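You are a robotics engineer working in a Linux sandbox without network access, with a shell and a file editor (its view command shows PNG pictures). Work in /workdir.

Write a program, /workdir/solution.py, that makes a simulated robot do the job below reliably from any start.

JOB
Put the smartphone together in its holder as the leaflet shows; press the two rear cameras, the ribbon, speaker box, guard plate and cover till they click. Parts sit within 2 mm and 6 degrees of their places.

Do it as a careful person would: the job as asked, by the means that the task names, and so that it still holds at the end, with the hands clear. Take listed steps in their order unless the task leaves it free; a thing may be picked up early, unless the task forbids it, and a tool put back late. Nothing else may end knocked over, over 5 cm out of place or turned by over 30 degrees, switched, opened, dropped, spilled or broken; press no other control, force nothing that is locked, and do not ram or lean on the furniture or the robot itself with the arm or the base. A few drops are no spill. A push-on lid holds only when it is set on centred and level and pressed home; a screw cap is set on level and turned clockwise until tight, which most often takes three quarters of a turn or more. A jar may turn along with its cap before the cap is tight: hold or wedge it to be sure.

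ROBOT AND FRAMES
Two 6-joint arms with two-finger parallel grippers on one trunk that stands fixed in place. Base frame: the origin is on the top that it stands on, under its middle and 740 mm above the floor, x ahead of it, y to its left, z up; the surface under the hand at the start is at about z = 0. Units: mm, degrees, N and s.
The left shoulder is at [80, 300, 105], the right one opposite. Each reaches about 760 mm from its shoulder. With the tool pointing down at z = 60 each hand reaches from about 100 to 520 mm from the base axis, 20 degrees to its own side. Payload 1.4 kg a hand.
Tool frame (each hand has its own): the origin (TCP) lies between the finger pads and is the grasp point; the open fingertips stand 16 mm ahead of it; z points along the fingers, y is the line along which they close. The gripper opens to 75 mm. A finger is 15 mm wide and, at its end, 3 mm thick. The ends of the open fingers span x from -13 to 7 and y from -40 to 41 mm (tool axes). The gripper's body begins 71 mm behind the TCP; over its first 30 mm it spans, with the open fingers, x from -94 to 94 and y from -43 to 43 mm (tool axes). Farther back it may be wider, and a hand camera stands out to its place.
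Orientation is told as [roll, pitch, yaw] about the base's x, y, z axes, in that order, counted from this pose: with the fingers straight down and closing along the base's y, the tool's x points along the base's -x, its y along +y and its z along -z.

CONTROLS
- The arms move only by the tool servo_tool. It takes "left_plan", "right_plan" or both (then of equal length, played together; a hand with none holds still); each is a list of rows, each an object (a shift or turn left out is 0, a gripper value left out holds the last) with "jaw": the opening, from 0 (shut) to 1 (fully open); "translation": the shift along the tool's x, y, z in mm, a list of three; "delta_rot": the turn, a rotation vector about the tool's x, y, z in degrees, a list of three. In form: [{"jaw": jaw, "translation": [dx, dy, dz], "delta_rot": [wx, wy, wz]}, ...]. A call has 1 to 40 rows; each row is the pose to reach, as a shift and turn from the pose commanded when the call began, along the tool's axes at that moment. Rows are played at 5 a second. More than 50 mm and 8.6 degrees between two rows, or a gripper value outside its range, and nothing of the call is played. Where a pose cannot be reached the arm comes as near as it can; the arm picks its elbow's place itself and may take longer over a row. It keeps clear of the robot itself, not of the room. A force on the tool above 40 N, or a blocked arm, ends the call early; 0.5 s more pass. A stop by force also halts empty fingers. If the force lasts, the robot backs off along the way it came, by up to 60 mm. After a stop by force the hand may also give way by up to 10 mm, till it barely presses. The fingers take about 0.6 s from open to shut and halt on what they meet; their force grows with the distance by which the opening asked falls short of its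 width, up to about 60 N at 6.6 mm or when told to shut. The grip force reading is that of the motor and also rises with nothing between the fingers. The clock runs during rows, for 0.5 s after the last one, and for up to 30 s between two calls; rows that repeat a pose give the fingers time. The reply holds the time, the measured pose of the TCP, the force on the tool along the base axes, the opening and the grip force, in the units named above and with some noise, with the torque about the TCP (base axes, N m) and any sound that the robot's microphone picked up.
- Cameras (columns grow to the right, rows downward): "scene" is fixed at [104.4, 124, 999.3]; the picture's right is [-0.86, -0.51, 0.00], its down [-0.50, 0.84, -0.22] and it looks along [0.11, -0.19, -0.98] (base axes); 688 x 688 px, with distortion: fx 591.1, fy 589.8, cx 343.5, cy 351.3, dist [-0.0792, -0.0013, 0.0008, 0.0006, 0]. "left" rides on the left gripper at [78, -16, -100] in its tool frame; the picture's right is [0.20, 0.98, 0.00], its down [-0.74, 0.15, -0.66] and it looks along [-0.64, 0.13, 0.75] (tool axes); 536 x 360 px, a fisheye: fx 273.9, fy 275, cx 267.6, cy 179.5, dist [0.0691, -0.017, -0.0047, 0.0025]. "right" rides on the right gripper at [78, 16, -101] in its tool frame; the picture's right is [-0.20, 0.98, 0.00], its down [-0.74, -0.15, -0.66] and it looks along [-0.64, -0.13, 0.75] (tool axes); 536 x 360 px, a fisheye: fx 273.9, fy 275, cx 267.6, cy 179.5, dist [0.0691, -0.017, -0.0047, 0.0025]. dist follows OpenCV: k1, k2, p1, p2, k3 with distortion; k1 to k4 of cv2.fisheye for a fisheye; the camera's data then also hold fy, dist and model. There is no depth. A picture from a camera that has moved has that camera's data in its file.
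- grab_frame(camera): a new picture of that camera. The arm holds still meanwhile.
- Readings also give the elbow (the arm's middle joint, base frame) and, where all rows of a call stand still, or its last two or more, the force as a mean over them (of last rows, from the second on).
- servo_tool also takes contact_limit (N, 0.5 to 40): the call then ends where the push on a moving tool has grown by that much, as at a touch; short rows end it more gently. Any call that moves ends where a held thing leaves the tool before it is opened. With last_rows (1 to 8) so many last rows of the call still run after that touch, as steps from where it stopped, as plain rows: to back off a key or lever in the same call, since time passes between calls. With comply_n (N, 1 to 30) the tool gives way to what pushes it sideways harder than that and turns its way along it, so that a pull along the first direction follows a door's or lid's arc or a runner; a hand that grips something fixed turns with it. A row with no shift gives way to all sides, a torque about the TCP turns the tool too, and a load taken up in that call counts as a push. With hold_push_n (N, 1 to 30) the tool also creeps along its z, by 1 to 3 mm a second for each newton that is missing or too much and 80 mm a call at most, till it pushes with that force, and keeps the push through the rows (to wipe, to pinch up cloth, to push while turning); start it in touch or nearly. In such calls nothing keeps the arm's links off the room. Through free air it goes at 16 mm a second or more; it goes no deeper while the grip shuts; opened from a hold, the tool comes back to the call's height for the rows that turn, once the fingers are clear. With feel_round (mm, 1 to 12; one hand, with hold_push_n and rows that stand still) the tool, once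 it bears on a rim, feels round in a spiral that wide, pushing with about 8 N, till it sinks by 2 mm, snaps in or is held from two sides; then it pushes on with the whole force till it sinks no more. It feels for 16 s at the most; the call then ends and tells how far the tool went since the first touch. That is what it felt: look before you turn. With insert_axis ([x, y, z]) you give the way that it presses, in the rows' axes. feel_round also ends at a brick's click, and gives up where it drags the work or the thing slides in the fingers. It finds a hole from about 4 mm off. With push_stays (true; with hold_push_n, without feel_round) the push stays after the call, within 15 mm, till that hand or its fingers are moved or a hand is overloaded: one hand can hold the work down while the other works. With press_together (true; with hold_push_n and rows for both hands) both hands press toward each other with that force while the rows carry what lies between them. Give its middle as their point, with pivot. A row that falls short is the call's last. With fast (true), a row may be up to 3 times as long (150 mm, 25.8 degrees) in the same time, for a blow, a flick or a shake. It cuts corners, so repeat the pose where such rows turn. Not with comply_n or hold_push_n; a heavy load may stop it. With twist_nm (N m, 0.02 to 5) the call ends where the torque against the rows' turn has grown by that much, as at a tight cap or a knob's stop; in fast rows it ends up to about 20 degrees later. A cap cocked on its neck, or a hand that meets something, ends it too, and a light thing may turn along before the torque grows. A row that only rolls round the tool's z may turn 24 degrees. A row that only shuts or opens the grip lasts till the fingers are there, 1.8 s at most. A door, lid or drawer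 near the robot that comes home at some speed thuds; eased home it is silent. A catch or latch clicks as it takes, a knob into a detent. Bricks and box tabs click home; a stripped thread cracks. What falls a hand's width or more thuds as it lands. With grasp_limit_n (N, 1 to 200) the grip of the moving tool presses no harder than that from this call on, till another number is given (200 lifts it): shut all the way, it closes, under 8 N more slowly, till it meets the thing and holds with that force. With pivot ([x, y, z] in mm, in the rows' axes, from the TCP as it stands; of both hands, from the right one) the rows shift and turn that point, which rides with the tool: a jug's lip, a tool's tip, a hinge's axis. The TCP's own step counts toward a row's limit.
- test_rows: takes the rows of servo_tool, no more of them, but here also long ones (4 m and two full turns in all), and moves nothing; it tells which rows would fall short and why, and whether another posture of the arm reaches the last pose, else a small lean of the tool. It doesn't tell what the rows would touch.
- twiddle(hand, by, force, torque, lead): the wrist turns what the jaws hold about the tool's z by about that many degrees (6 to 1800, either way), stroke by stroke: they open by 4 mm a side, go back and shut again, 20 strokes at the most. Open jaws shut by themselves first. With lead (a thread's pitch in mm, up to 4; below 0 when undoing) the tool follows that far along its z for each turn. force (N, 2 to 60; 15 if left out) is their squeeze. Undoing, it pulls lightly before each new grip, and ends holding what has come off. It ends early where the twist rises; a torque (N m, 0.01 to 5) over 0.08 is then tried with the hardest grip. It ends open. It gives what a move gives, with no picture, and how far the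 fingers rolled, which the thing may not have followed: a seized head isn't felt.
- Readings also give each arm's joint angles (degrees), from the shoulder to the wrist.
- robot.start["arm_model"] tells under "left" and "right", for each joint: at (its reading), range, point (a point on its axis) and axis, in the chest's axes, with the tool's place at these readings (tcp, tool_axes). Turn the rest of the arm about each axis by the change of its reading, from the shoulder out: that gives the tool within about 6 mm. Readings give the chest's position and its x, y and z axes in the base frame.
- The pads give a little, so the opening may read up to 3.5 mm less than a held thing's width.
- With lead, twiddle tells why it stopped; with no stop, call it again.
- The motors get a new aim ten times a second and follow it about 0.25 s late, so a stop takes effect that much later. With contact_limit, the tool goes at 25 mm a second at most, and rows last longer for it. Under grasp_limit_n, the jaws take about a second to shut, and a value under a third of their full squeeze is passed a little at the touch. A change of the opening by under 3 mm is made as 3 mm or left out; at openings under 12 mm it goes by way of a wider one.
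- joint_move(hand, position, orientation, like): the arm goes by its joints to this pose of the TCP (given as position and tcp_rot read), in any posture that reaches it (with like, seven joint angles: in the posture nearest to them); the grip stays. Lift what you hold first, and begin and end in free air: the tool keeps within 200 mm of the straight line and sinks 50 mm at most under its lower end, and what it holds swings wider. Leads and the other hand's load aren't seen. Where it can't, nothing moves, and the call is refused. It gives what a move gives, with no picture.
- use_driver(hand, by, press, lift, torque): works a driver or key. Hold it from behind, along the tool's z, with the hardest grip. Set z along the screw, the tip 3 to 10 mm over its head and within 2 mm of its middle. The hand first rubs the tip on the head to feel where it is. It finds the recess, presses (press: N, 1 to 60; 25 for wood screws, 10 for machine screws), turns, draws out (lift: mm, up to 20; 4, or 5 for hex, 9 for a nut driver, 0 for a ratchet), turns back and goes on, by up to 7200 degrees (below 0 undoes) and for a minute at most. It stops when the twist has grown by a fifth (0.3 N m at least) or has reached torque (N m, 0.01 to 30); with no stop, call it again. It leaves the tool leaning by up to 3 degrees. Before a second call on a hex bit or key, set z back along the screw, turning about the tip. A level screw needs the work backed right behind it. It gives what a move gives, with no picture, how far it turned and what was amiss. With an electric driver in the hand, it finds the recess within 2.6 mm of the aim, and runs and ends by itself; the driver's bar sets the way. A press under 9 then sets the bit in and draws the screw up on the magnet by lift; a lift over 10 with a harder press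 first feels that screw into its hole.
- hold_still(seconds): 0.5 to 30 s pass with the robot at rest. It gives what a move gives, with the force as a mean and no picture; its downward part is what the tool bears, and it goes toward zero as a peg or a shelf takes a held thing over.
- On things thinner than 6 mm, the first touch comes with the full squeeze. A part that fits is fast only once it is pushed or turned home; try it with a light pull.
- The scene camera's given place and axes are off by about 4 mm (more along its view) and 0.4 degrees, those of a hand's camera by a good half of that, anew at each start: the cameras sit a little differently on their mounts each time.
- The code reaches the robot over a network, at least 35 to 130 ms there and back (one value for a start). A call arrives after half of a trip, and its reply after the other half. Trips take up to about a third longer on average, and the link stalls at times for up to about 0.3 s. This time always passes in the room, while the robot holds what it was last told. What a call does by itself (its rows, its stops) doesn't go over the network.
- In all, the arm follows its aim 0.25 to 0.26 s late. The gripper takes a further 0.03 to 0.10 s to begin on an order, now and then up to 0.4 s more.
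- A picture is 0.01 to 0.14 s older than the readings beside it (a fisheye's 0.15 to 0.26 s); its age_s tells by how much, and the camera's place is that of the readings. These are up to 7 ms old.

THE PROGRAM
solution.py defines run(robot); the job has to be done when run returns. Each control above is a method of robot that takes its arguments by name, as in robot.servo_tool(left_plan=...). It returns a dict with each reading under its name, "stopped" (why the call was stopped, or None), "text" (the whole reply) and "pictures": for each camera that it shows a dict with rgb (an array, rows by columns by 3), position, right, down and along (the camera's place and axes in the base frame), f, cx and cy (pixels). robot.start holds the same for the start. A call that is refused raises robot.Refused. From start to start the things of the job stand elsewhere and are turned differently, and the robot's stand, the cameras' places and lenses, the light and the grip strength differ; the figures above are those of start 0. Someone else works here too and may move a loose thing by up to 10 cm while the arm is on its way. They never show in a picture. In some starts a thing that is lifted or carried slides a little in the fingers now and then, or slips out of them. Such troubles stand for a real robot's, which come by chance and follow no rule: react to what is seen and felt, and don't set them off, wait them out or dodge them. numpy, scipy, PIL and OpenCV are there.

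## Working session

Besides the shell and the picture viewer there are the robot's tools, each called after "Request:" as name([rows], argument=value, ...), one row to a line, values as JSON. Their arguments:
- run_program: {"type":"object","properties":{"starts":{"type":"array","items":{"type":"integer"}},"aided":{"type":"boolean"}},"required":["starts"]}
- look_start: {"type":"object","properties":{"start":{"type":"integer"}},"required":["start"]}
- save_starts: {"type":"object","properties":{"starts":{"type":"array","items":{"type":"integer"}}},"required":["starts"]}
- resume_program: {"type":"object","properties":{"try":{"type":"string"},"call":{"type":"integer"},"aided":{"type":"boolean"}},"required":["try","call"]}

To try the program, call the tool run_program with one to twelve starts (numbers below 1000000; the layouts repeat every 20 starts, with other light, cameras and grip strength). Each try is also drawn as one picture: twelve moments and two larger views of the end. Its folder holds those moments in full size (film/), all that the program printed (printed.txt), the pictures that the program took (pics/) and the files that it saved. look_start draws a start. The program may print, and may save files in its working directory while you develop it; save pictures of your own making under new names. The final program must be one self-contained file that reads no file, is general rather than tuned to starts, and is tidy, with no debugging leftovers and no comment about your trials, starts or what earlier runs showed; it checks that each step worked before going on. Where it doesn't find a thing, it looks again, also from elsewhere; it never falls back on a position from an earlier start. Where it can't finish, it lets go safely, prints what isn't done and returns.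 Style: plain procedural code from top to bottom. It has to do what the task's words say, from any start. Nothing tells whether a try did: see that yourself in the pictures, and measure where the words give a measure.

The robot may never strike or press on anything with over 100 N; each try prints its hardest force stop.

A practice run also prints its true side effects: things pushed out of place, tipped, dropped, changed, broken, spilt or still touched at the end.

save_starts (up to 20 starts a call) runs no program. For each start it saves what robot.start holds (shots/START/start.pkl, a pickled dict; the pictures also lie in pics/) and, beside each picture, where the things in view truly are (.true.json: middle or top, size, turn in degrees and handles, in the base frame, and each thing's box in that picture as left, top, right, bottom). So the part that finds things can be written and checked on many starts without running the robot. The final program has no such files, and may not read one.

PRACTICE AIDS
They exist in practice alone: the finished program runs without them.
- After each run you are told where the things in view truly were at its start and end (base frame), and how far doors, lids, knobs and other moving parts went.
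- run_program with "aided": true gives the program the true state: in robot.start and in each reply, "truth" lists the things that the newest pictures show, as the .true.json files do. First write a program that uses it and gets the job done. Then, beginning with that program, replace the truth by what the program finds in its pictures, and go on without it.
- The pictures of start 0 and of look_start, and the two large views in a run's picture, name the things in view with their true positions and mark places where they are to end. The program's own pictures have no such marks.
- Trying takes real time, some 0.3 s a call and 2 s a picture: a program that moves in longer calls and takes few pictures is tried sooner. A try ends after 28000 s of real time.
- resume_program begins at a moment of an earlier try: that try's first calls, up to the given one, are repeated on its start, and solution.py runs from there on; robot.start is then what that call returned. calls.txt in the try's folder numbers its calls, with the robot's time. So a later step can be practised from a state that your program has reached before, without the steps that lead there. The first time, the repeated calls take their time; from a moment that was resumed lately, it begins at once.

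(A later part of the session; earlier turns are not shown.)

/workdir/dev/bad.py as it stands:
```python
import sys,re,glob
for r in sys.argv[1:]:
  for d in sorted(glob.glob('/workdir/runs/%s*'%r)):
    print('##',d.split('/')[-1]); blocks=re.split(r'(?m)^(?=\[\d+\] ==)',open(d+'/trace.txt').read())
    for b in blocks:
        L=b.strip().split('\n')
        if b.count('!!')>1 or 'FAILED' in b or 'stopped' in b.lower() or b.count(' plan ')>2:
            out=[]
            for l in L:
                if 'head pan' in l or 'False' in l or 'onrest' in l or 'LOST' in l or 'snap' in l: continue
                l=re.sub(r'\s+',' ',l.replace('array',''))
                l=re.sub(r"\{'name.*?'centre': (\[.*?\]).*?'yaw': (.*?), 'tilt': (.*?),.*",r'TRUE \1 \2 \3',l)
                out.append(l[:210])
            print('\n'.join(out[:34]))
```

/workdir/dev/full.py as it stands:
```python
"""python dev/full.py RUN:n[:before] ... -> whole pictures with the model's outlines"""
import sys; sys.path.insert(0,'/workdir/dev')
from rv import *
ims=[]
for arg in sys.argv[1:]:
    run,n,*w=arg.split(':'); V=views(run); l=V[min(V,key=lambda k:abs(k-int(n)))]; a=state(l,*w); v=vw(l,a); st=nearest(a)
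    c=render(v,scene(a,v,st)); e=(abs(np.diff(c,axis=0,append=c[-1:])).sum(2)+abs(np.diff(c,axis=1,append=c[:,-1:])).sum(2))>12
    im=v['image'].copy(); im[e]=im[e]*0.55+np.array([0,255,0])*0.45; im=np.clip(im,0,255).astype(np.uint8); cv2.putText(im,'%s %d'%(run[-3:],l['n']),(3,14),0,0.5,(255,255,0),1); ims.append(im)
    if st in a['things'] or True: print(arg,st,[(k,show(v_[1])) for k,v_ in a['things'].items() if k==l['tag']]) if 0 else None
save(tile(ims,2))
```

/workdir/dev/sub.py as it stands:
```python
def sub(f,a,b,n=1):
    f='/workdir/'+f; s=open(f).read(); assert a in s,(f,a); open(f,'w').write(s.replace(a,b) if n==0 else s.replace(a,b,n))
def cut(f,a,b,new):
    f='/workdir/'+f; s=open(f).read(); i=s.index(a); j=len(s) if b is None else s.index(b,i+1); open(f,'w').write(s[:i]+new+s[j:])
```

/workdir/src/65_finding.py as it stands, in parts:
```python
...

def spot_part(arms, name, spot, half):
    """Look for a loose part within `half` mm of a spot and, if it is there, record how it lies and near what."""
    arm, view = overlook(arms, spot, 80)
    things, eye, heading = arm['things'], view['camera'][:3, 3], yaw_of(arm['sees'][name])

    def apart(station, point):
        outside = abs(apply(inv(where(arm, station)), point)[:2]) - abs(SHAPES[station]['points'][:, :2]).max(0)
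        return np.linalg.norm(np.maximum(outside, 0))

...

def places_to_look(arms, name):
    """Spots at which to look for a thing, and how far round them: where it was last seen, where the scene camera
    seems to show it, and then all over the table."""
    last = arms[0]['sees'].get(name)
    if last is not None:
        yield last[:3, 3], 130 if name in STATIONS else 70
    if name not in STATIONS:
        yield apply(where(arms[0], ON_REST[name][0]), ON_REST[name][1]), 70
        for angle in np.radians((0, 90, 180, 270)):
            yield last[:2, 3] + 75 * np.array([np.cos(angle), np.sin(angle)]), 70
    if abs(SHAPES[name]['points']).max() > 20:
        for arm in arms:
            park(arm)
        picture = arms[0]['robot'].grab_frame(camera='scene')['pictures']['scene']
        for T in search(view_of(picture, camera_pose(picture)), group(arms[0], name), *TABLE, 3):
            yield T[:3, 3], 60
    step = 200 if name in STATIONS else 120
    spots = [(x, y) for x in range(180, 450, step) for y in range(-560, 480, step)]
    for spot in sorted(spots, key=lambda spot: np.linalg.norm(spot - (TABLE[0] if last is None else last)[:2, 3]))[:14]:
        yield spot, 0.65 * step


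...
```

Request:
run_program(starts=[500,501,502,503,504,505,506,507,512,514,518,519])

```text
start 500: the program ran to its end; ended at 705 s after 436 calls; force stops 0; side effects: none; picture: runs/035_start500/film.png
truly, at the start (base frame, mm): ear speaker middle [290.0, 238.0, 13.0], turned -92.0 degrees; selfie camera middle [287.0, 183.0, 13.0], turned -92.0 degrees; coin motor middle [391.0, -366.0, 13.0], turned -90.0 degrees; motherboard middle [375.0, 221.0, 12.0], turned -92.0 degrees; socket board middle [306.0, -273.0, 13.0], turned -90.0 degrees; pouch battery middle [391.0, -282.0, 13.0], turned -90.0 degrees; finger reader middle [285.0, 128.0, 12.0], turned -92.0 degrees; large camera middle [224.0, 225.0, 15.0], turned -92.0 degrees; small camera middle [221.0, 150.0, 14.0], turned -92.0 degrees; link ribbon middle [236.0, -315.0, 10.0], turned -90.0 degrees; speaker box middle [306.0, -353.0, 12.0], turned -90.0 degrees; guard plate middle [369.0, 141.0, 12.0], turned -92.0 degrees; rear cover middle [433.0, -97.0, 4.0], turned 99.0 degrees; large parts rest middle [321.0, -315.0, 6.0], turned -90.0 degrees; green slim plug middle [395.0, 406.0, 4.0], turned -90.0 degrees; small parts rest middle [302.0, 182.0, 6.0], turned -92.0 degrees
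truly, at the end (base frame, mm): motherboard middle [292.0, 3.0, 13.0], turned -89.0 degrees; socket board middle [286.0, -98.0, 13.0], turned -90.0 degrees; pouch battery middle [293.0, -49.0, 13.0], turned -89.0 degrees; finger reader middle [293.0, 9.0, 17.0], turned -90.0 degrees; large camera middle [316.0, 22.0, 15.0], turned -91.0 degrees; small camera middle [316.0, 8.0, 15.0], turned -92.0 degrees; link ribbon middle [273.0, -49.0, 15.0], turned -90.0 degrees; speaker box middle [303.0, -98.0, 16.0], turned -89.0 degrees; guard plate middle [285.0, 14.0, 16.0], turned -90.0 degrees; rear cover middle [293.0, -40.0, 16.0], turned -90.0 degrees; green dock lead middle [290.0, 425.0, 2.0]; yellow dock lead middle [290.0, 514.0, 2.0]; black dock lead middle [290.0, 601.0, 2.0]; green wide plug middle [394.0, 446.0, 4.0], turned -90.0 degrees; yellow round plug middle [397.0, 494.0, 5.0], turned -90.0 degrees; large parts rest middle [321.0, -315.0, 6.0], turned -90.0 degrees
The phone is put together.
real s 1227 cpu 53 calls 436 sim 705.0

start 501: the program ran to its end; ended at 780 s after 472 calls; force stops 0; side effects: none; picture: runs/035_start501/film.png
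truly, at the start (base frame, mm): ear speaker middle [305.0, 261.0, 13.0], turned -92.0 degrees; selfie camera middle [303.0, 206.0, 13.0], turned -92.0 degrees; coin motor middle [381.0, -345.0, 13.0], turned -88.0 degrees; motherboard middle [390.0, 245.0, 12.0], turned -92.0 degrees; socket board middle [292.0, -254.0, 13.0], turned -88.0 degrees; pouch battery middle [378.0, -261.0, 13.0], turned -88.0 degrees; finger reader middle [301.0, 151.0, 12.0], turned -92.0 degrees; large camera middle [239.0, 249.0, 15.0], turned -92.0 degrees; small camera middle [236.0, 174.0, 14.0], turned -92.0 degrees; link ribbon middle [224.0, -299.0, 10.0], turned -88.0 degrees; speaker box middle [295.0, -334.0, 12.0], turned -88.0 degrees; guard plate middle [384.0, 165.0, 12.0], turned -92.0 degrees; rear cover middle [462.0, -71.0, 4.0], turned 100.0 degrees; large parts rest middle [309.0, -296.0, 6.0], turned -88.0 degrees; green slim plug middle [395.0, 406.0, 4.0], turned -90.0 degrees; small parts rest middle [318.0, 205.0, 6.0], turned -92.0 degrees
truly, at the end (base frame, mm): motherboard middle [293.0, 3.0, 13.0], turned -90.0 degrees; socket board middle [286.0, -98.0, 13.0], turned -90.0 degrees; pouch battery middle [293.0, -49.0, 13.0], turned -90.0 degrees; finger reader middle [293.0, 10.0, 17.0], turned -89.0 degrees; large camera middle [316.0, 22.0, 15.0], turned -91.0 degrees; small camera middle [316.0, 7.0, 15.0], turned -90.0 degrees; link ribbon middle [273.0, -49.0, 15.0], turned -90.0 degrees; speaker box middle [302.0, -98.0, 16.0], turned -91.0 degrees; guard plate middle [285.0, 14.0, 16.0], turned -90.0 degrees; rear cover middle [293.0, -40.0, 16.0], turned -90.0 degrees; yellow dock lead middle [290.0, 514.0, 2.0]; green dock lead middle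 [290.0, 425.0, 2.0]; black dock lead middle [290.0, 601.0, 2.0]; large parts rest middle [309.0, -296.0, 6.0], turned -88.0 degrees; yellow round plug middle [397.0, 494.0, 5.0], turned -90.0 degrees; green wide plug middle [394.0, 446.0, 4.0], turned -90.0 degrees
The phone is put together.
real s 1289 cpu 58 calls 472 sim 779.8

start 502: the program ran to its end; ended at 825 s after 548 calls; force stops 0; side effects: none; picture: runs/035_start502/film.png
truly, at the start (base frame, mm): ear speaker middle [277.0, 363.0, 13.0], turned -107.0 degrees; selfie camera middle [261.0, 310.0, 13.0], turned -107.0 degrees; coin motor middle [343.0, -239.0, 13.0], turned -85.0 degrees; motherboard middle [355.0, 326.0, 12.0], turned -107.0 degrees; socket board middle [250.0, -153.0, 13.0], turned -85.0 degrees; pouch battery middle [336.0, -155.0, 13.0], turned -85.0 degrees; finger reader middle [245.0, 258.0, 12.0], turned -107.0 degrees; large camera middle [210.0, 368.0, 15.0], turned -107.0 degrees; small camera middle [189.0, 296.0, 14.0], turned -107.0 degrees; link ribbon middle [184.0, -201.0, 10.0], turned -85.0 degrees; speaker box middle [257.0, -233.0, 12.0], turned -85.0 degrees; guard plate middle [329.0, 250.0, 12.0], turned -107.0 degrees; rear cover middle [394.0, 46.0, 6.0], turned -79.0 degrees; small parts rest middle [275.0, 306.0, 6.0], turned -107.0 degrees; large parts rest middle [269.0, -193.0, 6.0], turned -85.0 degrees; green slim plug middle [395.0, 506.0, 4.0], turned -90.0 degrees
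truly, at the end (base frame, mm): finger reader middle [292.0, 109.0, 17.0], turned -93.0 degrees; guard plate middle [285.0, 114.0, 16.0], turned -91.0 degrees; rear cover middle [293.0, 60.0, 16.0], turned -90.0 degrees; green dock lead middle [290.0, 525.0, 2.0]; yellow dock lead middle [290.0, 614.0, 2.0]; small parts rest middle [275.0, 306.0, 6.0], turned -107.0 degrees; green slim plug middle [395.0, 506.0, 4.0], turned -90.0 degrees; green wide plug middle [394.0, 546.0, 4.0], turned -90.0 degrees; yellow round plug middle [397.0, 594.0, 5.0], turned -90.0 degrees; black dock lead middle [290.0, 701.0, 2.0]; yellow wide plug middle [394.0, 634.0, 4.0], turned -90.0 degrees; black slim plug middle [395.0, 682.0, 4.0], turned -90.0 degrees; large parts rest middle [269.0, -193.0, 6.0], turned -85.0 degrees; black wide plug middle [394.0, 722.0, 4.0], turned -90.0 degrees
The phone is put together.
real s 1430 cpu 67 calls 548 sim 825.0

start 503: the program ran to its end; ended at 788 s after 503 calls; force stops 0; side effects: none; picture: runs/035_start503/film.png
truly, at the start (base frame, mm): ear speaker middle [183.0, 144.0, 13.0], turned -60.0 degrees; selfie camera middle [210.0, 96.0, 13.0], turned -60.0 degrees; coin motor middle [336.0, -480.0, 13.0], turned -100.0 degrees; motherboard middle [264.0, 176.0, 12.0], turned -60.0 degrees; socket board middle [269.0, -373.0, 13.0], turned -100.0 degrees; pouch battery middle [351.0, -397.0, 13.0], turned -100.0 degrees; finger reader middle [238.0, 49.0, 12.0], turned -60.0 degrees; large camera middle [134.0, 98.0, 15.0], turned -60.0 degrees; small camera middle [172.0, 34.0, 14.0], turned -60.0 degrees; link ribbon middle [193.0, -402.0, 10.0], turned -100.0 degrees; speaker box middle [255.0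, -451.0, 12.0], turned -100.0 degrees; guard plate middle [301.0, 105.0, 12.0], turned -60.0 degrees; rear cover middle [418.0, -168.0, 4.0], turned 84.0 degrees; green slim plug middle [395.0, 306.0, 4.0], turned -90.0 degrees; green wide plug middle [394.0, 346.0, 4.0], turned -90.0 degrees; yellow round plug middle [397.0, 394.0, 5.0], turned -90.0 degrees
truly, at the end (base frame, mm): coin motor middle [317.0, -198.0, 13.0], turned -91.0 degrees; motherboard middle [293.0, -96.0, 13.0], turned -90.0 degrees; socket board middle [285.0, -198.0, 13.0], turned -91.0 degrees; pouch battery middle [293.0, -149.0, 13.0], turned -91.0 degrees; finger reader middle [293.0, -89.0, 17.0], turned -89.0 degrees; large camera middle [316.0, -78.0, 15.0], turned -92.0 degrees; small camera middle [316.0, -92.0, 15.0], turned -90.0 degrees; link ribbon middle [273.0, -148.0, 15.0], turned -90.0 degrees; guard plate middle [285.0, -86.0, 16.0], turned -91.0 degrees; rear cover middle [293.0, -140.0, 16.0], turned -90.0 degrees; black dock lead middle [290.0, 501.0, 2.0]; large parts rest middle [276.0, -417.0, 6.0], turned -100.0 degrees; yellow dock lead middle [290.0, 414.0, 2.0]; green dock lead middle [290.0, 325.0, 2.0]; black slim plug middle [395.0, 482.0, 4.0], turned -90.0 degrees; yellow wide plug middle [394.0, 434.0, 4.0], turned -90.0 degrees
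The phone is put together.
real s 1408 cpu 59 calls 503 sim 788.0

start 504: the program ran to its end; ended at 1061 s after 699 calls; force stops 0; side effects: none; picture: runs/035_start504/film.png
truly, at the start (base frame, mm): ear speaker middle [283.0, 344.0, 13.0], turned -83.0 degrees; selfie camera middle [290.0, 289.0, 13.0], turned -83.0 degrees; coin motor middle [350.0, -228.0, 13.0], turned -73.0 degrees; motherboard middle [369.0, 342.0, 12.0], turned -83.0 degrees; socket board middle [241.0, -164.0, 13.0], turned -73.0 degrees; pouch battery middle [325.0, -148.0, 13.0], turned -73.0 degrees; finger reader middle [297.0, 234.0, 12.0], turned -83.0 degrees; large camera middle [220.0, 320.0, 15.0], turned -83.0 degrees; small camera middle [230.0, 246.0, 14.0], turned -83.0 degrees; link ribbon middle [187.0, -225.0, 10.0], turned -73.0 degrees; speaker box middle [265.0, -240.0, 12.0], turned -73.0 degrees; guard plate middle [377.0, 262.0, 12.0], turned -83.0 degrees; rear cover middle [445.0, -10.0, 4.0], turned -176.0 degrees; small parts rest middle [304.0, 291.0, 6.0], turned -83.0 degrees; large parts rest middle [268.0, -199.0, 6.0], turned -73.0 degrees; green slim plug middle [395.0, 506.0, 4.0], turned -90.0 degrees
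truly, at the end (base frame, mm): finger reader middle [293.0, 111.0, 17.0], turned -88.0 degrees; guard plate middle [285.0, 114.0, 16.0], turned -89.0 degrees; rear cover middle [293.0, 60.0, 16.0], turned -90.0 degrees; green dock lead middle [290.0, 525.0, 2.0]; yellow dock lead middle [290.0, 614.0, 2.0]; green slim plug middle [395.0, 506.0, 4.0], turned -90.0 degrees; small parts rest middle [304.0, 291.0, 6.0], turned -83.0 degrees; green wide plug middle [394.0, 546.0, 4.0], turned -90.0 degrees; yellow round plug middle [397.0, 594.0, 5.0], turned -90.0 degrees; black dock lead middle [290.0, 701.0, 2.0]; yellow wide plug middle [394.0, 634.0, 4.0], turned -90.0 degrees; large parts rest middle [268.0, -199.0, 6.0], turned -73.0 degrees; black slim plug middle [395.0, 682.0, 4.0], turned -90.0 degrees; black wide plug middle [394.0, 722.0, 4.0], turned -90.0 degrees
The phone is put together.
real s 1875 cpu 87 calls 699 sim 1060.7

start 505: the program ran to its end; ended at 816 s after 535 calls; force stops 0; side effects: none; picture: runs/035_start505/film.png
truly, at the start (base frame, mm): ear speaker middle [275.0, 32.0, 13.0], turned -110.0 degrees; selfie camera middle [256.0, -20.0, 13.0], turned -110.0 degrees; coin motor middle [229.0, -583.0, 13.0], turned -110.0 degrees; motherboard middle [352.0, -10.0, 12.0], turned -110.0 degrees; socket board middle [180.0, -466.0, 13.0], turned -110.0 degrees; pouch battery middle [257.0, -504.0, 13.0], turned -110.0 degrees; finger reader middle [237.0, -72.0, 12.0], turned -110.0 degrees; large camera middle [209.0, 40.0, 15.0], turned -110.0 degrees; small camera middle [183.0, -30.0, 14.0], turned -110.0 degrees; link ribbon middle [100.0, -482.0, 10.0], turned -110.0 degrees; speaker box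 middle [154.0, -542.0, 12.0], turned -110.0 degrees; guard plate middle [321.0, -84.0, 12.0], turned -110.0 degrees; rear cover middle [381.0, -254.0, 6.0], turned -24.0 degrees; yellow wide plug middle [344.0, 284.0, 4.0], turned -90.0 degrees; black slim plug middle [345.0, 332.0, 4.0], turned -90.0 degrees; yellow round plug middle [347.0, 244.0, 5.0], turned -90.0 degrees
truly, at the end (base frame, mm): finger reader middle [243.0, -240.0, 17.0], turned -93.0 degrees; guard plate middle [235.0, -236.0, 16.0], turned -90.0 degrees; rear cover middle [243.0, -290.0, 16.0], turned -90.0 degrees; large parts rest middle [180.0, -511.0, 6.0], turned -110.0 degrees; black dock lead middle [240.0, 351.0, 2.0]; black wide plug middle [344.0, 372.0, 4.0], turned -90.0 degrees; yellow dock lead middle [240.0, 264.0, 2.0]; black slim plug middle [345.0, 332.0, 4.0], turned -90.0 degrees; yellow wide plug middle [344.0, 284.0, 4.0], turned -90.0 degrees; yellow round plug middle [347.0, 244.0, 5.0], turned -90.0 degrees; green dock lead middle [240.0, 175.0, 2.0]; green wide plug middle [344.0, 196.0, 4.0], turned -90.0 degrees; green slim plug middle [345.0, 156.0, 4.0], turned -90.0 degrees; smartphone leaflet middle [582.0, -290.0, 133.0], turned -90.0 degrees
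The phone is put together.
real s 1419 cpu 60 calls 535 sim 815.6

start 506: the program ran to its end; ended at 856 s after 569 calls; force stops 0; side effects: none; picture: runs/035_start506/film.png
truly, at the start (base frame, mm): ear speaker middle [215.0, 138.0, 13.0], turned -70.0 degrees; selfie camera middle [233.0, 86.0, 13.0], turned -70.0 degrees; coin motor middle [315.0, -452.0, 13.0], turned -105.0 degrees; motherboard middle [300.0, 155.0, 12.0], turned -70.0 degrees; socket board middle [256.0, -340.0, 13.0], turned -105.0 degrees; pouch battery middle [336.0, -371.0, 13.0], turned -105.0 degrees; finger reader middle [252.0, 34.0, 12.0], turned -70.0 degrees; large camera middle [159.0, 101.0, 15.0], turned -70.0 degrees; small camera middle [184.0, 31.0, 14.0], turned -70.0 degrees; link ribbon middle [178.0, -363.0, 10.0], turned -105.0 degrees; speaker box middle [237.0, -417.0, 12.0], turned -105.0 degrees; guard plate middle [324.0, 78.0, 12.0], turned -70.0 degrees; rear cover middle [142.0, -173.0, 4.0], turned -79.0 degrees; green slim plug middle [395.0, 306.0, 4.0], turned -90.0 degrees; green wide plug middle [394.0, 346.0, 4.0], turned -90.0 degrees; yellow round plug middle [397.0, 394.0, 5.0], turned -90.0 degrees
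truly, at the end (base frame, mm): selfie camera middle [302.0, -75.0, 13.0], turned -89.0 degrees; motherboard middle [293.0, -97.0, 13.0], turned -91.0 degrees; socket board middle [285.0, -198.0, 13.0], turned -90.0 degrees; pouch battery middle [293.0, -149.0, 13.0], turned -91.0 degrees; finger reader middle [293.0, -90.0, 17.0], turned -90.0 degrees; large camera middle [316.0, -78.0, 15.0], turned -90.0 degrees; small camera middle [316.0, -92.0, 15.0], turned -91.0 degrees; link ribbon middle [273.0, -148.0, 15.0], turned -90.0 degrees; guard plate middle [285.0, -86.0, 16.0], turned -91.0 degrees; rear cover middle [293.0, -140.0, 16.0], turned -90.0 degrees; black dock lead middle [290.0, 501.0, 2.0]; large parts rest middle [261.0, -384.0, 6.0], turned -105.0 degrees; yellow dock lead middle [290.0, 414.0, 2.0]; green dock lead middle [290.0, 325.0, 2.0]; black slim plug middle [395.0, 482.0, 4.0], turned -90.0 degrees; black wide plug middle [394.0, 522.0, 4.0], turned -90.0 degrees
The phone is put together.
real s 1541 cpu 71 calls 569 sim 855.6

start 507: the program ran to its end; ended at 894 s after 595 calls; force stops 0; side effects: none; picture: runs/035_start507/film.png
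truly, at the start (base frame, mm): ear speaker middle [351.0, 151.0, 13.0], turned -98.0 degrees; selfie camera middle [343.0, 96.0, 13.0], turned -98.0 degrees; coin motor middle [323.0, -480.0, 13.0], turned -107.0 degrees; motherboard middle [434.0, 126.0, 12.0], turned -98.0 degrees; socket board middle [270.0, -365.0, 13.0], turned -107.0 degrees; pouch battery middle [348.0, -400.0, 13.0], turned -107.0 degrees; finger reader middle [335.0, 42.0, 12.0], turned -98.0 degrees; large camera middle [284.0, 145.0, 15.0], turned -98.0 degrees; small camera middle [273.0, 71.0, 14.0], turned -98.0 degrees; link ribbon middle [191.0, -384.0, 10.0], turned -107.0 degrees; speaker box middle [246.0, -441.0, 12.0], turned -107.0 degrees; guard plate middle [419.0, 47.0, 12.0], turned -98.0 degrees; rear cover middle [427.0, -131.0, 6.0], turned 39.0 degrees; green slim plug middle [395.0, 306.0, 4.0], turned -90.0 degrees; green wide plug middle [394.0, 346.0, 4.0], turned -90.0 degrees; yellow round plug middle [397.0, 394.0, 5.0], turned -90.0 degrees
truly, at the end (base frame, mm): ear speaker middle [286.0, -75.0, 13.0], turned -90.0 degrees; selfie camera middle [302.0, -75.0, 13.0], turned -90.0 degrees; coin motor middle [317.0, -198.0, 13.0], turned -90.0 degrees; motherboard middle [293.0, -97.0, 13.0], turned -90.0 degrees; pouch battery middle [293.0, -149.0, 13.0], turned -90.0 degrees; finger reader middle [293.0, -91.0, 17.0], turned -82.0 degrees; large camera middle [316.0, -78.0, 15.0], turned -91.0 degrees; small camera middle [316.0, -92.0, 15.0], turned -90.0 degrees; rear cover middle [293.0, -140.0, 16.0], turned -90.0 degrees; yellow dock lead middle [290.0, 414.0, 2.0]; large parts rest middle [272.0, -410.0, 6.0], turned -107.0 degrees; green dock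 lead middle [290.0, 325.0, 2.0]; smartphone frame middle [293.0, -140.0, 12.0], turned -90.0 degrees; small parts rest middle [358.0, 94.0, 6.0], turned -98.0 degrees
The phone is put together.
real s 1638 cpu 71 calls 595 sim 893.5

start 512: the program ran to its end; ended at 992 s after 606 calls; force stops 0; side effects: none; picture: runs/035_start512/film.png
truly, at the start (base frame, mm): ear speaker middle [319.0, 228.0, 13.0], turned -98.0 degrees; selfie camera middle [311.0, 173.0, 13.0], turned -98.0 degrees; coin motor middle [378.0, -395.0, 13.0], turned -73.0 degrees; motherboard middle [402.0, 203.0, 12.0], turned -98.0 degrees; socket board middle [268.0, -331.0, 13.0], turned -73.0 degrees; pouch battery middle [353.0, -315.0, 13.0], turned -73.0 degrees; finger reader middle [303.0, 119.0, 12.0], turned -98.0 degrees; large camera middle [252.0, 222.0, 15.0], turned -98.0 degrees; small camera middle [242.0, 148.0, 14.0], turned -98.0 degrees; link ribbon middle [215.0, -392.0, 10.0], turned -73.0 degrees; speaker box middle [293.0, -407.0, 12.0], turned -73.0 degrees; guard plate middle [388.0, 124.0, 12.0], turned -98.0 degrees; rear cover middle [432.0, -79.0, 6.0], turned 34.0 degrees; green slim plug middle [395.0, 356.0, 4.0], turned -90.0 degrees; green wide plug middle [394.0, 396.0, 4.0], turned -90.0 degrees; large parts rest middle [296.0, -366.0, 6.0], turned -73.0 degrees
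truly, at the end (base frame, mm): rear cover middle [293.0, -90.0, 17.0], turned -90.0 degrees; yellow dock lead middle [290.0, 464.0, 2.0]; green dock lead middle [290.0, 375.0, 2.0]; black dock lead middle [290.0, 551.0, 2.0]; large parts rest middle [296.0, -366.0, 6.0], turned -73.0 degrees; yellow round plug middle [397.0, 444.0, 5.0], turned -90.0 degrees; yellow wide plug middle [394.0, 484.0, 4.0], turned -90.0 degrees; green wide plug middle [394.0, 396.0, 4.0], turned -90.0 degrees; black slim plug middle [395.0, 532.0, 4.0], turned -90.0 degrees; green slim plug middle [395.0, 356.0, 4.0], turned -90.0 degrees; black wide plug middle [394.0, 572.0, 4.0], turned -90.0 degrees; small parts rest middle [326.0, 171.0, 6.0], turned -98.0 degrees
Not in place: rear cover
real s 1632 cpu 106 calls 606 sim 992.3

start 514: the program ran to its end; ended at 866 s after 530 calls; force stops 0; side effects: none; picture: runs/035_start514/film.png
truly, at the start (base frame, mm): ear speaker middle [221.0, 235.0, 13.0], turned -84.0 degrees; selfie camera middle [227.0, 180.0, 13.0], turned -84.0 degrees; coin motor middle [421.0, -392.0, 13.0], turned -98.0 degrees; motherboard middle [308.0, 231.0, 12.0], turned -84.0 degrees; socket board middle [350.0, -287.0, 13.0], turned -98.0 degrees; pouch battery middle [433.0, -309.0, 13.0], turned -98.0 degrees; finger reader middle [232.0, 126.0, 12.0], turned -84.0 degrees; large camera middle [158.0, 214.0, 15.0], turned -84.0 degrees; small camera middle [165.0, 139.0, 14.0], turned -84.0 degrees; link ribbon middle [275.0, -319.0, 10.0], turned -98.0 degrees; speaker box middle [339.0, -367.0, 12.0], turned -98.0 degrees; guard plate middle [313.0, 151.0, 12.0], turned -84.0 degrees; rear cover middle [459.0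, -27.0, 4.0], turned -79.0 degrees; green slim plug middle [395.0, 356.0, 4.0], turned -90.0 degrees; large parts rest middle [359.0, -331.0, 6.0], turned -98.0 degrees; green wide plug middle [394.0, 396.0, 4.0], turned -90.0 degrees
truly, at the end (base frame, mm): motherboard middle [292.0, -46.0, 13.0], turned -90.0 degrees; socket board middle [286.0, -148.0, 13.0], turned -90.0 degrees; pouch battery middle [293.0, -100.0, 13.0], turned -90.0 degrees; finger reader middle [293.0, -40.0, 17.0], turned -90.0 degrees; large camera middle [316.0, -28.0, 15.0], turned -91.0 degrees; small camera middle [316.0, -42.0, 15.0], turned -90.0 degrees; link ribbon middle [273.0, -98.0, 15.0], turned -90.0 degrees; speaker box middle [302.0, -148.0, 16.0], turned -89.0 degrees; guard plate middle [285.0, -36.0, 16.0], turned -90.0 degrees; rear cover middle [293.0, -90.0, 16.0], turned -90.0 degrees; yellow dock lead middle [290.0, 464.0, 2.0]; black dock lead middle [290.0, 551.0, 2.0]; green dock lead middle [290.0, 375.0, 2.0]; yellow wide plug middle [394.0, 484.0, 4.0], turned -90.0 degrees; yellow round plug middle [397.0, 444.0, 5.0], turned -90.0 degrees; large parts rest middle [359.0, -331.0, 6.0], turned -98.0 degrees
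The phone is put together.
real s 1453 cpu 66 calls 530 sim 866.2

start 518: the program ran to its end; ended at 804 s after 473 calls; force stops 0; side effects: none; picture: runs/035_start518/film.png
truly, at the start (base frame, mm): ear speaker middle [230.0, 349.0, 13.0], turned -79.0 degrees; selfie camera middle [241.0, 295.0, 13.0], turned -79.0 degrees; coin motor middle [324.0, -226.0, 13.0], turned -82.0 degrees; motherboard middle [317.0, 353.0, 12.0], turned -79.0 degrees; socket board middle [226.0, -145.0, 13.0], turned -82.0 degrees; pouch battery middle [312.0, -143.0, 13.0], turned -82.0 degrees; finger reader middle [251.0, 241.0, 12.0], turned -79.0 degrees; large camera middle [169.0, 322.0, 15.0], turned -79.0 degrees; small camera middle [183.0, 248.0, 14.0], turned -79.0 degrees; link ribbon middle [163.0, -196.0, 10.0], turned -82.0 degrees; speaker box middle [238.0, -224.0, 12.0], turned -82.0 degrees; guard plate middle [329.0, 273.0, 12.0], turned -79.0 degrees; rear cover middle [146.0, 89.0, 4.0], turned 130.0 degrees; small parts rest middle [255.0, 298.0, 6.0], turned -79.0 degrees; large parts rest middle [247.0, -184.0, 6.0], turned -82.0 degrees; green slim plug middle [395.0, 506.0, 4.0], turned -90.0 degrees
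truly, at the end (base frame, mm): finger reader middle [293.0, 110.0, 17.0], turned -90.0 degrees; guard plate middle [285.0, 114.0, 16.0], turned -90.0 degrees; rear cover middle [293.0, 60.0, 16.0], turned -90.0 degrees; green dock lead middle [290.0, 525.0, 2.0]; small parts rest middle [255.0, 298.0, 6.0], turned -79.0 degrees; yellow dock lead middle [290.0, 614.0, 2.0]; green slim plug middle [395.0, 506.0, 4.0], turned -90.0 degrees; green wide plug middle [394.0, 546.0, 4.0], turned -90.0 degrees; yellow round plug middle [397.0, 594.0, 5.0], turned -90.0 degrees; black dock lead middle [290.0, 701.0, 2.0]; yellow wide plug middle [394.0, 634.0, 4.0], turned -90.0 degrees; large parts rest middle [247.0, -184.0, 6.0], turned -82.0 degrees; black slim plug middle [395.0, 682.0, 4.0], turned -90.0 degrees; black wide plug middle [394.0, 722.0, 4.0], turned -90.0 degrees
The phone is put together.
real s 1329 cpu 67 calls 473 sim 803.8

start 519: the program ran to its end; ended at 731 s after 491 calls; force stops 0; side effects: none; picture: runs/035_start519/film.png
truly, at the start (base frame, mm): ear speaker middle [164.0, 60.0, 13.0], turned -59.0 degrees; selfie camera middle [192.0, 13.0, 13.0], turned -59.0 degrees; coin motor middle [405.0, -504.0, 13.0], turned -80.0 degrees; motherboard middle [244.0, 94.0, 12.0], turned -59.0 degrees; socket board middle [305.0, -426.0, 13.0], turned -80.0 degrees; pouch battery middle [391.0, -421.0, 13.0], turned -80.0 degrees; finger reader middle [221.0, -34.0, 12.0], turned -59.0 degrees; large camera middle [116.0, 13.0, 15.0], turned -59.0 degrees; small camera middle [155.0, -51.0, 14.0], turned -59.0 degrees; link ribbon middle [244.0, -479.0, 10.0], turned -80.0 degrees; speaker box middle [319.0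, -505.0, 12.0], turned -80.0 degrees; guard plate middle [283.0, 24.0, 12.0], turned -59.0 degrees; rear cover middle [448.0, -240.0, 4.0], turned -92.0 degrees; yellow round plug middle [397.0, 294.0, 5.0], turned -90.0 degrees; yellow wide plug middle [394.0, 334.0, 4.0], turned -90.0 degrees; green wide plug middle [394.0, 246.0, 4.0], turned -90.0 degrees
truly, at the end (base frame, mm): ear speaker middle [286.0, -175.0, 13.0], turned -90.0 degrees; selfie camera middle [301.0, -175.0, 13.0], turned -90.0 degrees; motherboard middle [293.0, -197.0, 13.0], turned -90.0 degrees; socket board middle [285.0, -298.0, 13.0], turned -90.0 degrees; pouch battery middle [293.0, -249.0, 13.0], turned -90.0 degrees; finger reader middle [293.0, -190.0, 17.0], turned -88.0 degrees; large camera middle [316.0, -178.0, 15.0], turned -88.0 degrees; small camera middle [316.0, -192.0, 15.0], turned -90.0 degrees; guard plate middle [285.0, -186.0, 16.0], turned -90.0 degrees; rear cover middle [293.0, -240.0, 16.0], turned -90.0 degrees; black dock lead middle [290.0, 401.0, 2.0]; large parts rest middle [327.0, -465.0, 6.0], turned -80.0 degrees; yellow dock lead middle [290.0, 314.0, 2.0]; black wide plug middle [394.0, 422.0, 4.0], turned -90.0 degrees; black slim plug middle [395.0, 382.0, 4.0], turned -90.0 degrees; yellow wide plug middle [394.0, 334.0, 4.0], turned -90.0 degrees
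The phone is put together.
real s 1280 cpu 54 calls 491 sim 731.4
```

```bash
cd /workdir; sed -i "s/if b.count('!!')>1 or/if b.count('!!')>int(os.environ.get('N',0)) or 'NUDGE' in b or b.count('press')>1 or/; s/^import sys,re,glob/import sys,re,glob,os/; s/b.count(' plan ')>2/b.count(' plan ')>1/; s/out\[:34\]/out[:int(os.environ.get('M',34))]/" dev/bad.py; M=70 python dev/bad.py 035_start512 035_start507 | cut -c1-150
```

```text
## 035_start512
[411] == speaker box
[411] plan right (90, 0, 0) frame 
[421] brought [ 0.08 0.5 -0.13 -0.14 0.04 0.09] calls 4
[422] grasp gap 22.6 13.5 
[426] >> stopped in row 6 (right hand): the held thing left the tool; the commanded pose is now the measured one
[426] !! play Gone('speaker box')
[444] examined 0.27 0.52 [ 2.82 -1.76 0.14 0.78 5.05 1.34] 
[444] spot speaker box [ 301. -220.] ('holder', ([60.43, 7.51, 14.36, 0.82, 5.11, 1.46]), ([ 291.16, -172.24, 37.17, 2.2 , -3.16, -86.22])) None
[444] plan right (180, 0, 0) frame touch
[452] touched [-0.39 -0.87 -1.43 -0.53 -0.03 -0.04] calls 4
[453] grasp gap 41.8 12.6 
[456] held 0.70 [-4.93 -0. 0.75 -0.1 -2.21 -0.38] gap 41.8 
[466] brought [-0.08 -0.07 0.38 -0.08 0.11 0.12] calls 10
[466] held 0.76 [-4.71 -0.06 1.07 0.38 -2.37 -0.63] gap 41.8 
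[472] examined 0.78 0.76 [-0.03 -0.01 1.32 0.07 0.61 0.1 ] 
[472] press
[478] touched [ 0.18 0.27 -1.1 -0.05 -0.11 -0.14] calls 2
[514] == rear cover
[514] plan right (0, 0, 0) holder 
[524] brought [ 0.19 0.65 -0.05 0.1 -0.06 -0.03] calls 4
[525] grasp gap 68.2 12.9 
[530] held 0.93 [ 0.57 0. 0.39 0.16 0.02 -0.03] gap 68.2 
[538] brought [ 0.01 -0.05 -0.05 -0.13 0.1 -0.18] calls 8
[538] held 0.90 [ 0.56 -0. 0.44 0.23 -0.03 -0.04] gap 68.2 
[544] examined 0.95 0.08 [ 1.1 125.34 -11.81 0.48 -0.49 179.85] 
[544] plan right (180, 0, 0) frame touch
[554] touched [-0.44 -0.34 -1.03 -0.12 -0.02 -0.1 ] calls 6
[555] grasp gap 68.2 15.0 
[560] held 0.76 [ 0.37 0.24 -0.88 -1.07 -0.1 0.1 ] gap 68.2 
[561] >> stopped in row 6 (right hand): the held thing left the tool; the commanded pose is now the measured one
[561] !! play Gone('rear cover')
[604] FAILED rear cover
## 035_start507
```

```bash
cd /workdir && awk -F'[][]' '$2>=558' runs/035_start512/trace.txt | cut -c1-140 | head -30; grep -A14 "== finger" runs/035_start507/trace.txt | cut -c1-120;  python dev/full.py 035_start512:560 035_start512:565 035_start512:432 035_start512:444
```

```text
[560]   held 0.76 [ 0.37  0.24 -0.88 -1.07 -0.1   0.1 ] gap 68.2 
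[561]    >> stopped in row 6 (right hand): the held thing left the tool; the commanded pose is now the measured one
[561]   !! play Gone('rear cover')
[561]   LOST rear cover
[565] spot rear cover [296. -78.   0.] False
[570] spot rear cover [ 277. -158.    0.] False
[572] spot rear cover [ 292. -120.    0.] False
[574] spot rear cover [ 295. -241.    0.] False
[576] spot rear cover [ 380 -160] False
[578] spot rear cover [ 180 -160] False
[580] spot rear cover [380  40] False
[582] spot rear cover [180  40] False
[584] spot rear cover [ 380 -360] False
[586] spot rear cover [ 180 -360] False
[590] spot rear cover [380 240] False
[592] spot rear cover [180 240] False
[596] spot rear cover [ 380 -560] False
[598] spot rear cover [ 180 -560] False
[602] spot rear cover [380 440] False
[604] spot rear cover [180 440] False
[604] FAILED rear cover
[500] == finger reader
[500]   plan right (90, 0, 0) guard plate 
[504]   onrest 0.96 0.32 [0.03 0.02 0.  ]
[512]   brought [-0.23  0.04 -0.57  0.05  0.12  0.11] calls 8
[513]   grasp gap 11.9 10.0 
[518]   held 0.93 [-0.23  0.23  1.66 -1.79 -0.5   0.  ] gap 11.9 
[540]   brought [-0.03 -0.13  0.1  -0.34 -0.52 -0.99] calls 22
[540]   held 0.90 [-0.22  0.22  1.65 -3.19 -0.59  0.01] gap 11.9 
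[546]   examined 0.89 0.64 [ 0.41 -0.43  0.11 -0.11  0.03  0.  ] 
[546] == rear cover
[546]   plan right (0, 35, 0) frame 
[558]   brought [-0.54  0.02  0.17  0.04  0.17  0.11] calls 8
[559]   grasp gap 68.3 12.3 
[564]   held 0.52 [ 0.11  0.03 -1.59  0.07 -1.73 -0.04] gap 68.3 
[576]   brought [ 0.24  0.26  0.49 -0.21 -0.15 -0.15] calls 12
```

View /tmp/v.png

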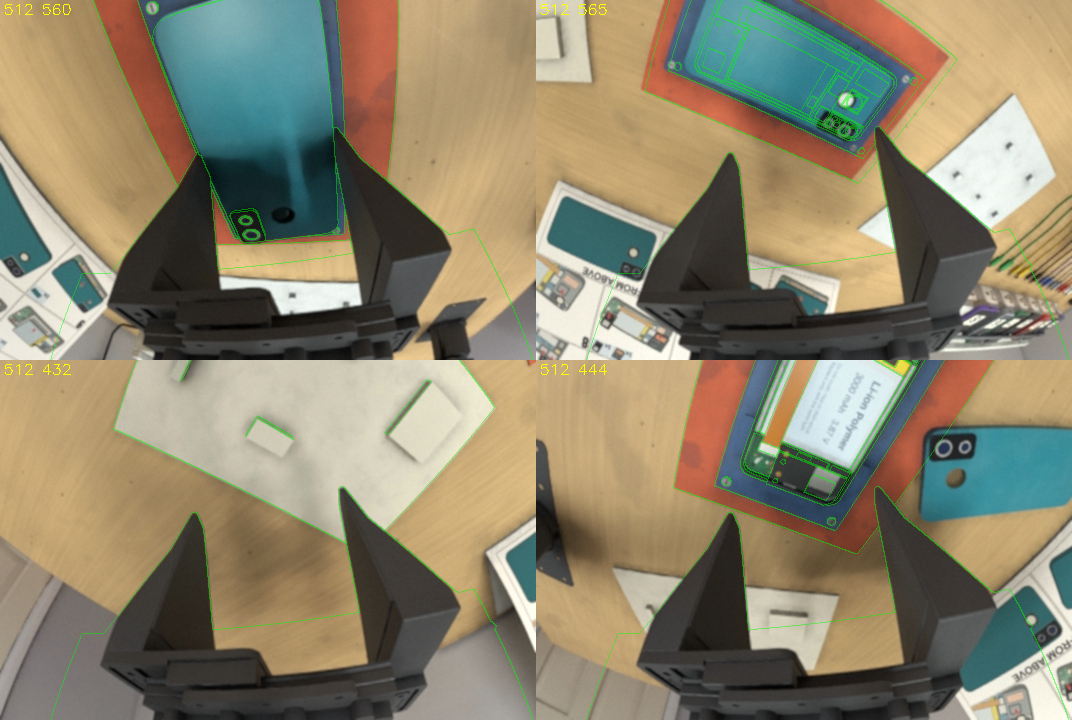

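```bash
cd /workdir && awk -F'[][]' '$2>=422 && $2<=445' runs/035_start512/trace.txt | cut -c1-140; python - <<'E'
import pickle,numpy as np
L=pickle.load(open('runs/035_start512/log.pkl','rb'))
for l in L:
    if l['kind']=='call' and (422<=l['n']<=429 or 555<=l['n']<=562):
        r=l['rep']; p=l['kw'].get('right_plan',[]); print(l['n'],l['name'],len(p),r['time_s'],r['right_position'],r['right_tcp_rot'],r['right_finger_gap'],r['right_finger_force'], np.round(p[-1]['translation']) if p else '')
E
grep -h "left the tool" runs/0[23]*/trace.txt | grep -v "!!" | wc -l; for f in $(grep -l "left the tool" runs/0[23]*/trace.txt); do echo $f $(awk '/==/{p=$3" "$4} /left the tool/&&!/!!/{print p, $1, $6}' $f); done
```

```text
[422]   grasp gap 22.6 13.5 
[426]    >> stopped in row 6 (right hand): the held thing left the tool; the commanded pose is now the measured one
[426]   !! play Gone('speaker box')
[426]   LOST speaker box
[430] spot speaker box [ 301. -145.    0.] False None
[432] spot speaker box [ 294. -416.   12.] False None
[434] spot speaker box [ 376. -145.] False None
[436] spot speaker box [301. -70.] False None
[438] spot speaker box [ 226. -145.] False None
[444]   examined 0.27 0.52 [ 2.82 -1.76  0.14  0.78  5.05  1.34] 
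[444] spot speaker box [ 301. -220.] ('holder', array([60.43,  7.51, 14.36,  0.82,  5.11,  1.46]), array([ 291.16, -172.24,   37.17,    2.2 
[444]   plan right (180, 0, 0) frame touch
422 servo_tool 8 661.4 [294.2, -410.9, 27.2] [-2.3, 0.9, 20.3] 22.6 13.5 [-1. -2. -5.]
423 servo_tool 8 663.6 [293.5, -410.4, 39.9] [-2.1, 1.2, 20.3] 22.6 13.6 [ -2.  -3. -21.]
424 servo_tool 14 667.0 [302.4, -137.9, 70.5] [0.0, -1.6, 3.8] 22.6 13.0 [-101.  256.  -35.]
426 servo_tool 11 668.9 [301.6, -145.2, 49.1] [1.6, -2.2, 3.2] 20.0 0.0 [-2. -6. 28.]
427 servo_tool 8 671.1 [302.1, -145.4, 70.8] [1.4, -1.9, 3.2] 20.0 0.0 [ -3.   2. -30.]
428 joint_move 0 671.9 [301.8, -145.1, 70.5] [1.4, -1.8, 3.3] 20.0 0.1 
429 servo_tool 7 673.9 [313.3, -136.4, 79.5] [0.0, 0.1, 32.7] 74.8 0.0 [-13.   9.  -7.]
555 servo_tool 8 903.2 [416.3, -83.9, 17.1] [1.9, -0.5, -86.4] 68.2 15.0 [ 0. -0.  0.]
556 servo_tool 8 905.5 [416.0, -84.9, 30.0] [1.5, -0.6, -86.5] 68.2 15.6 [ -1.   4. -32.]
557 servo_tool 31 912.3 [289.1, -88.3, 64.7] [-1.6, 1.1, 93.4] 68.2 15.8 [   2. -129.  -31.]
559 servo_tool 11 915.3 [289.6, -85.4, 43.1] [-7.8, -0.2, 93.9] 68.2 15.0 [-5.  0. 24.]
561 servo_tool 11 917.8 [294.2, -77.7, 50.0] [-3.6, -3.1, 93.7] 65.4 0.1 [-7. -4.  3.]
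562 servo_tool 8 920.0 [294.7, -77.9, 69.1] [-3.5, -3.0, 93.7] 65.4 0.0 [ -3.  -4. -30.]
31
runs/025_start1/trace.txt guard plate [337] 9
runs/028_start12/trace.txt pouch battery [253] 12 link ribbon [292] 10
runs/028_start18/trace.txt rear cover [521] 8
runs/029_start0/trace.txt [108] 8 [108] 8
runs/029_start10/trace.txt [95] 4 [95] 4 [323] 5 [323] 5
runs/029_start11/trace.txt [235] 8 [235] 8
runs/029_start17/trace.txt [27] 5 [27] 5 [91] 5 [91] 5
runs/029_start9/trace.txt [59] 5 [59] 5 [223] 4 [223] 4
runs/030_start108/trace.txt link ribbon [346] 8
runs/030_start110/trace.txt finger reader [453] 4
runs/031_start208/trace.txt [166] 5 [166] 5
runs/031_start214/trace.txt [168] 5 [168] 5
runs/033_start303/trace.txt pouch battery [277] 9
runs/034_start400/trace.txt link ribbon [628] 4
runs/035_start506/trace.txt guard plate [346] 10
runs/035_start512/trace.txt speaker box [426] 6 rear cover [561] 6
```

```bash
cd /workdir && python - <<'E'
import sys; sys.path.insert(0,'dev')
from sub import *
s=open('src/65_finding.py').read(); print(s[s.index('def spot_part'):s.index('def places_to_look')][:10])
E
python dev/rv.py 035_start512 speaker:440,442,444:32 >/dev/null; cp /tmp/v.png /tmp/a.png; python dev/full.py 035_start512:430 035_start512:436; python -c "
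import cv2,numpy as np
a=cv2.imread('/tmp/a.png'); b=cv2.imread('/tmp/v.png'); w=max(a.shape[1],b.shape[1]); p=lambda i:np.pad(i,((0,0),(0,w-i.shape[1]),(0,0))); cv2.imwrite('/tmp/v.png',np.vstack([p(a),p(b)]))"
```

```text
def spot_p
```

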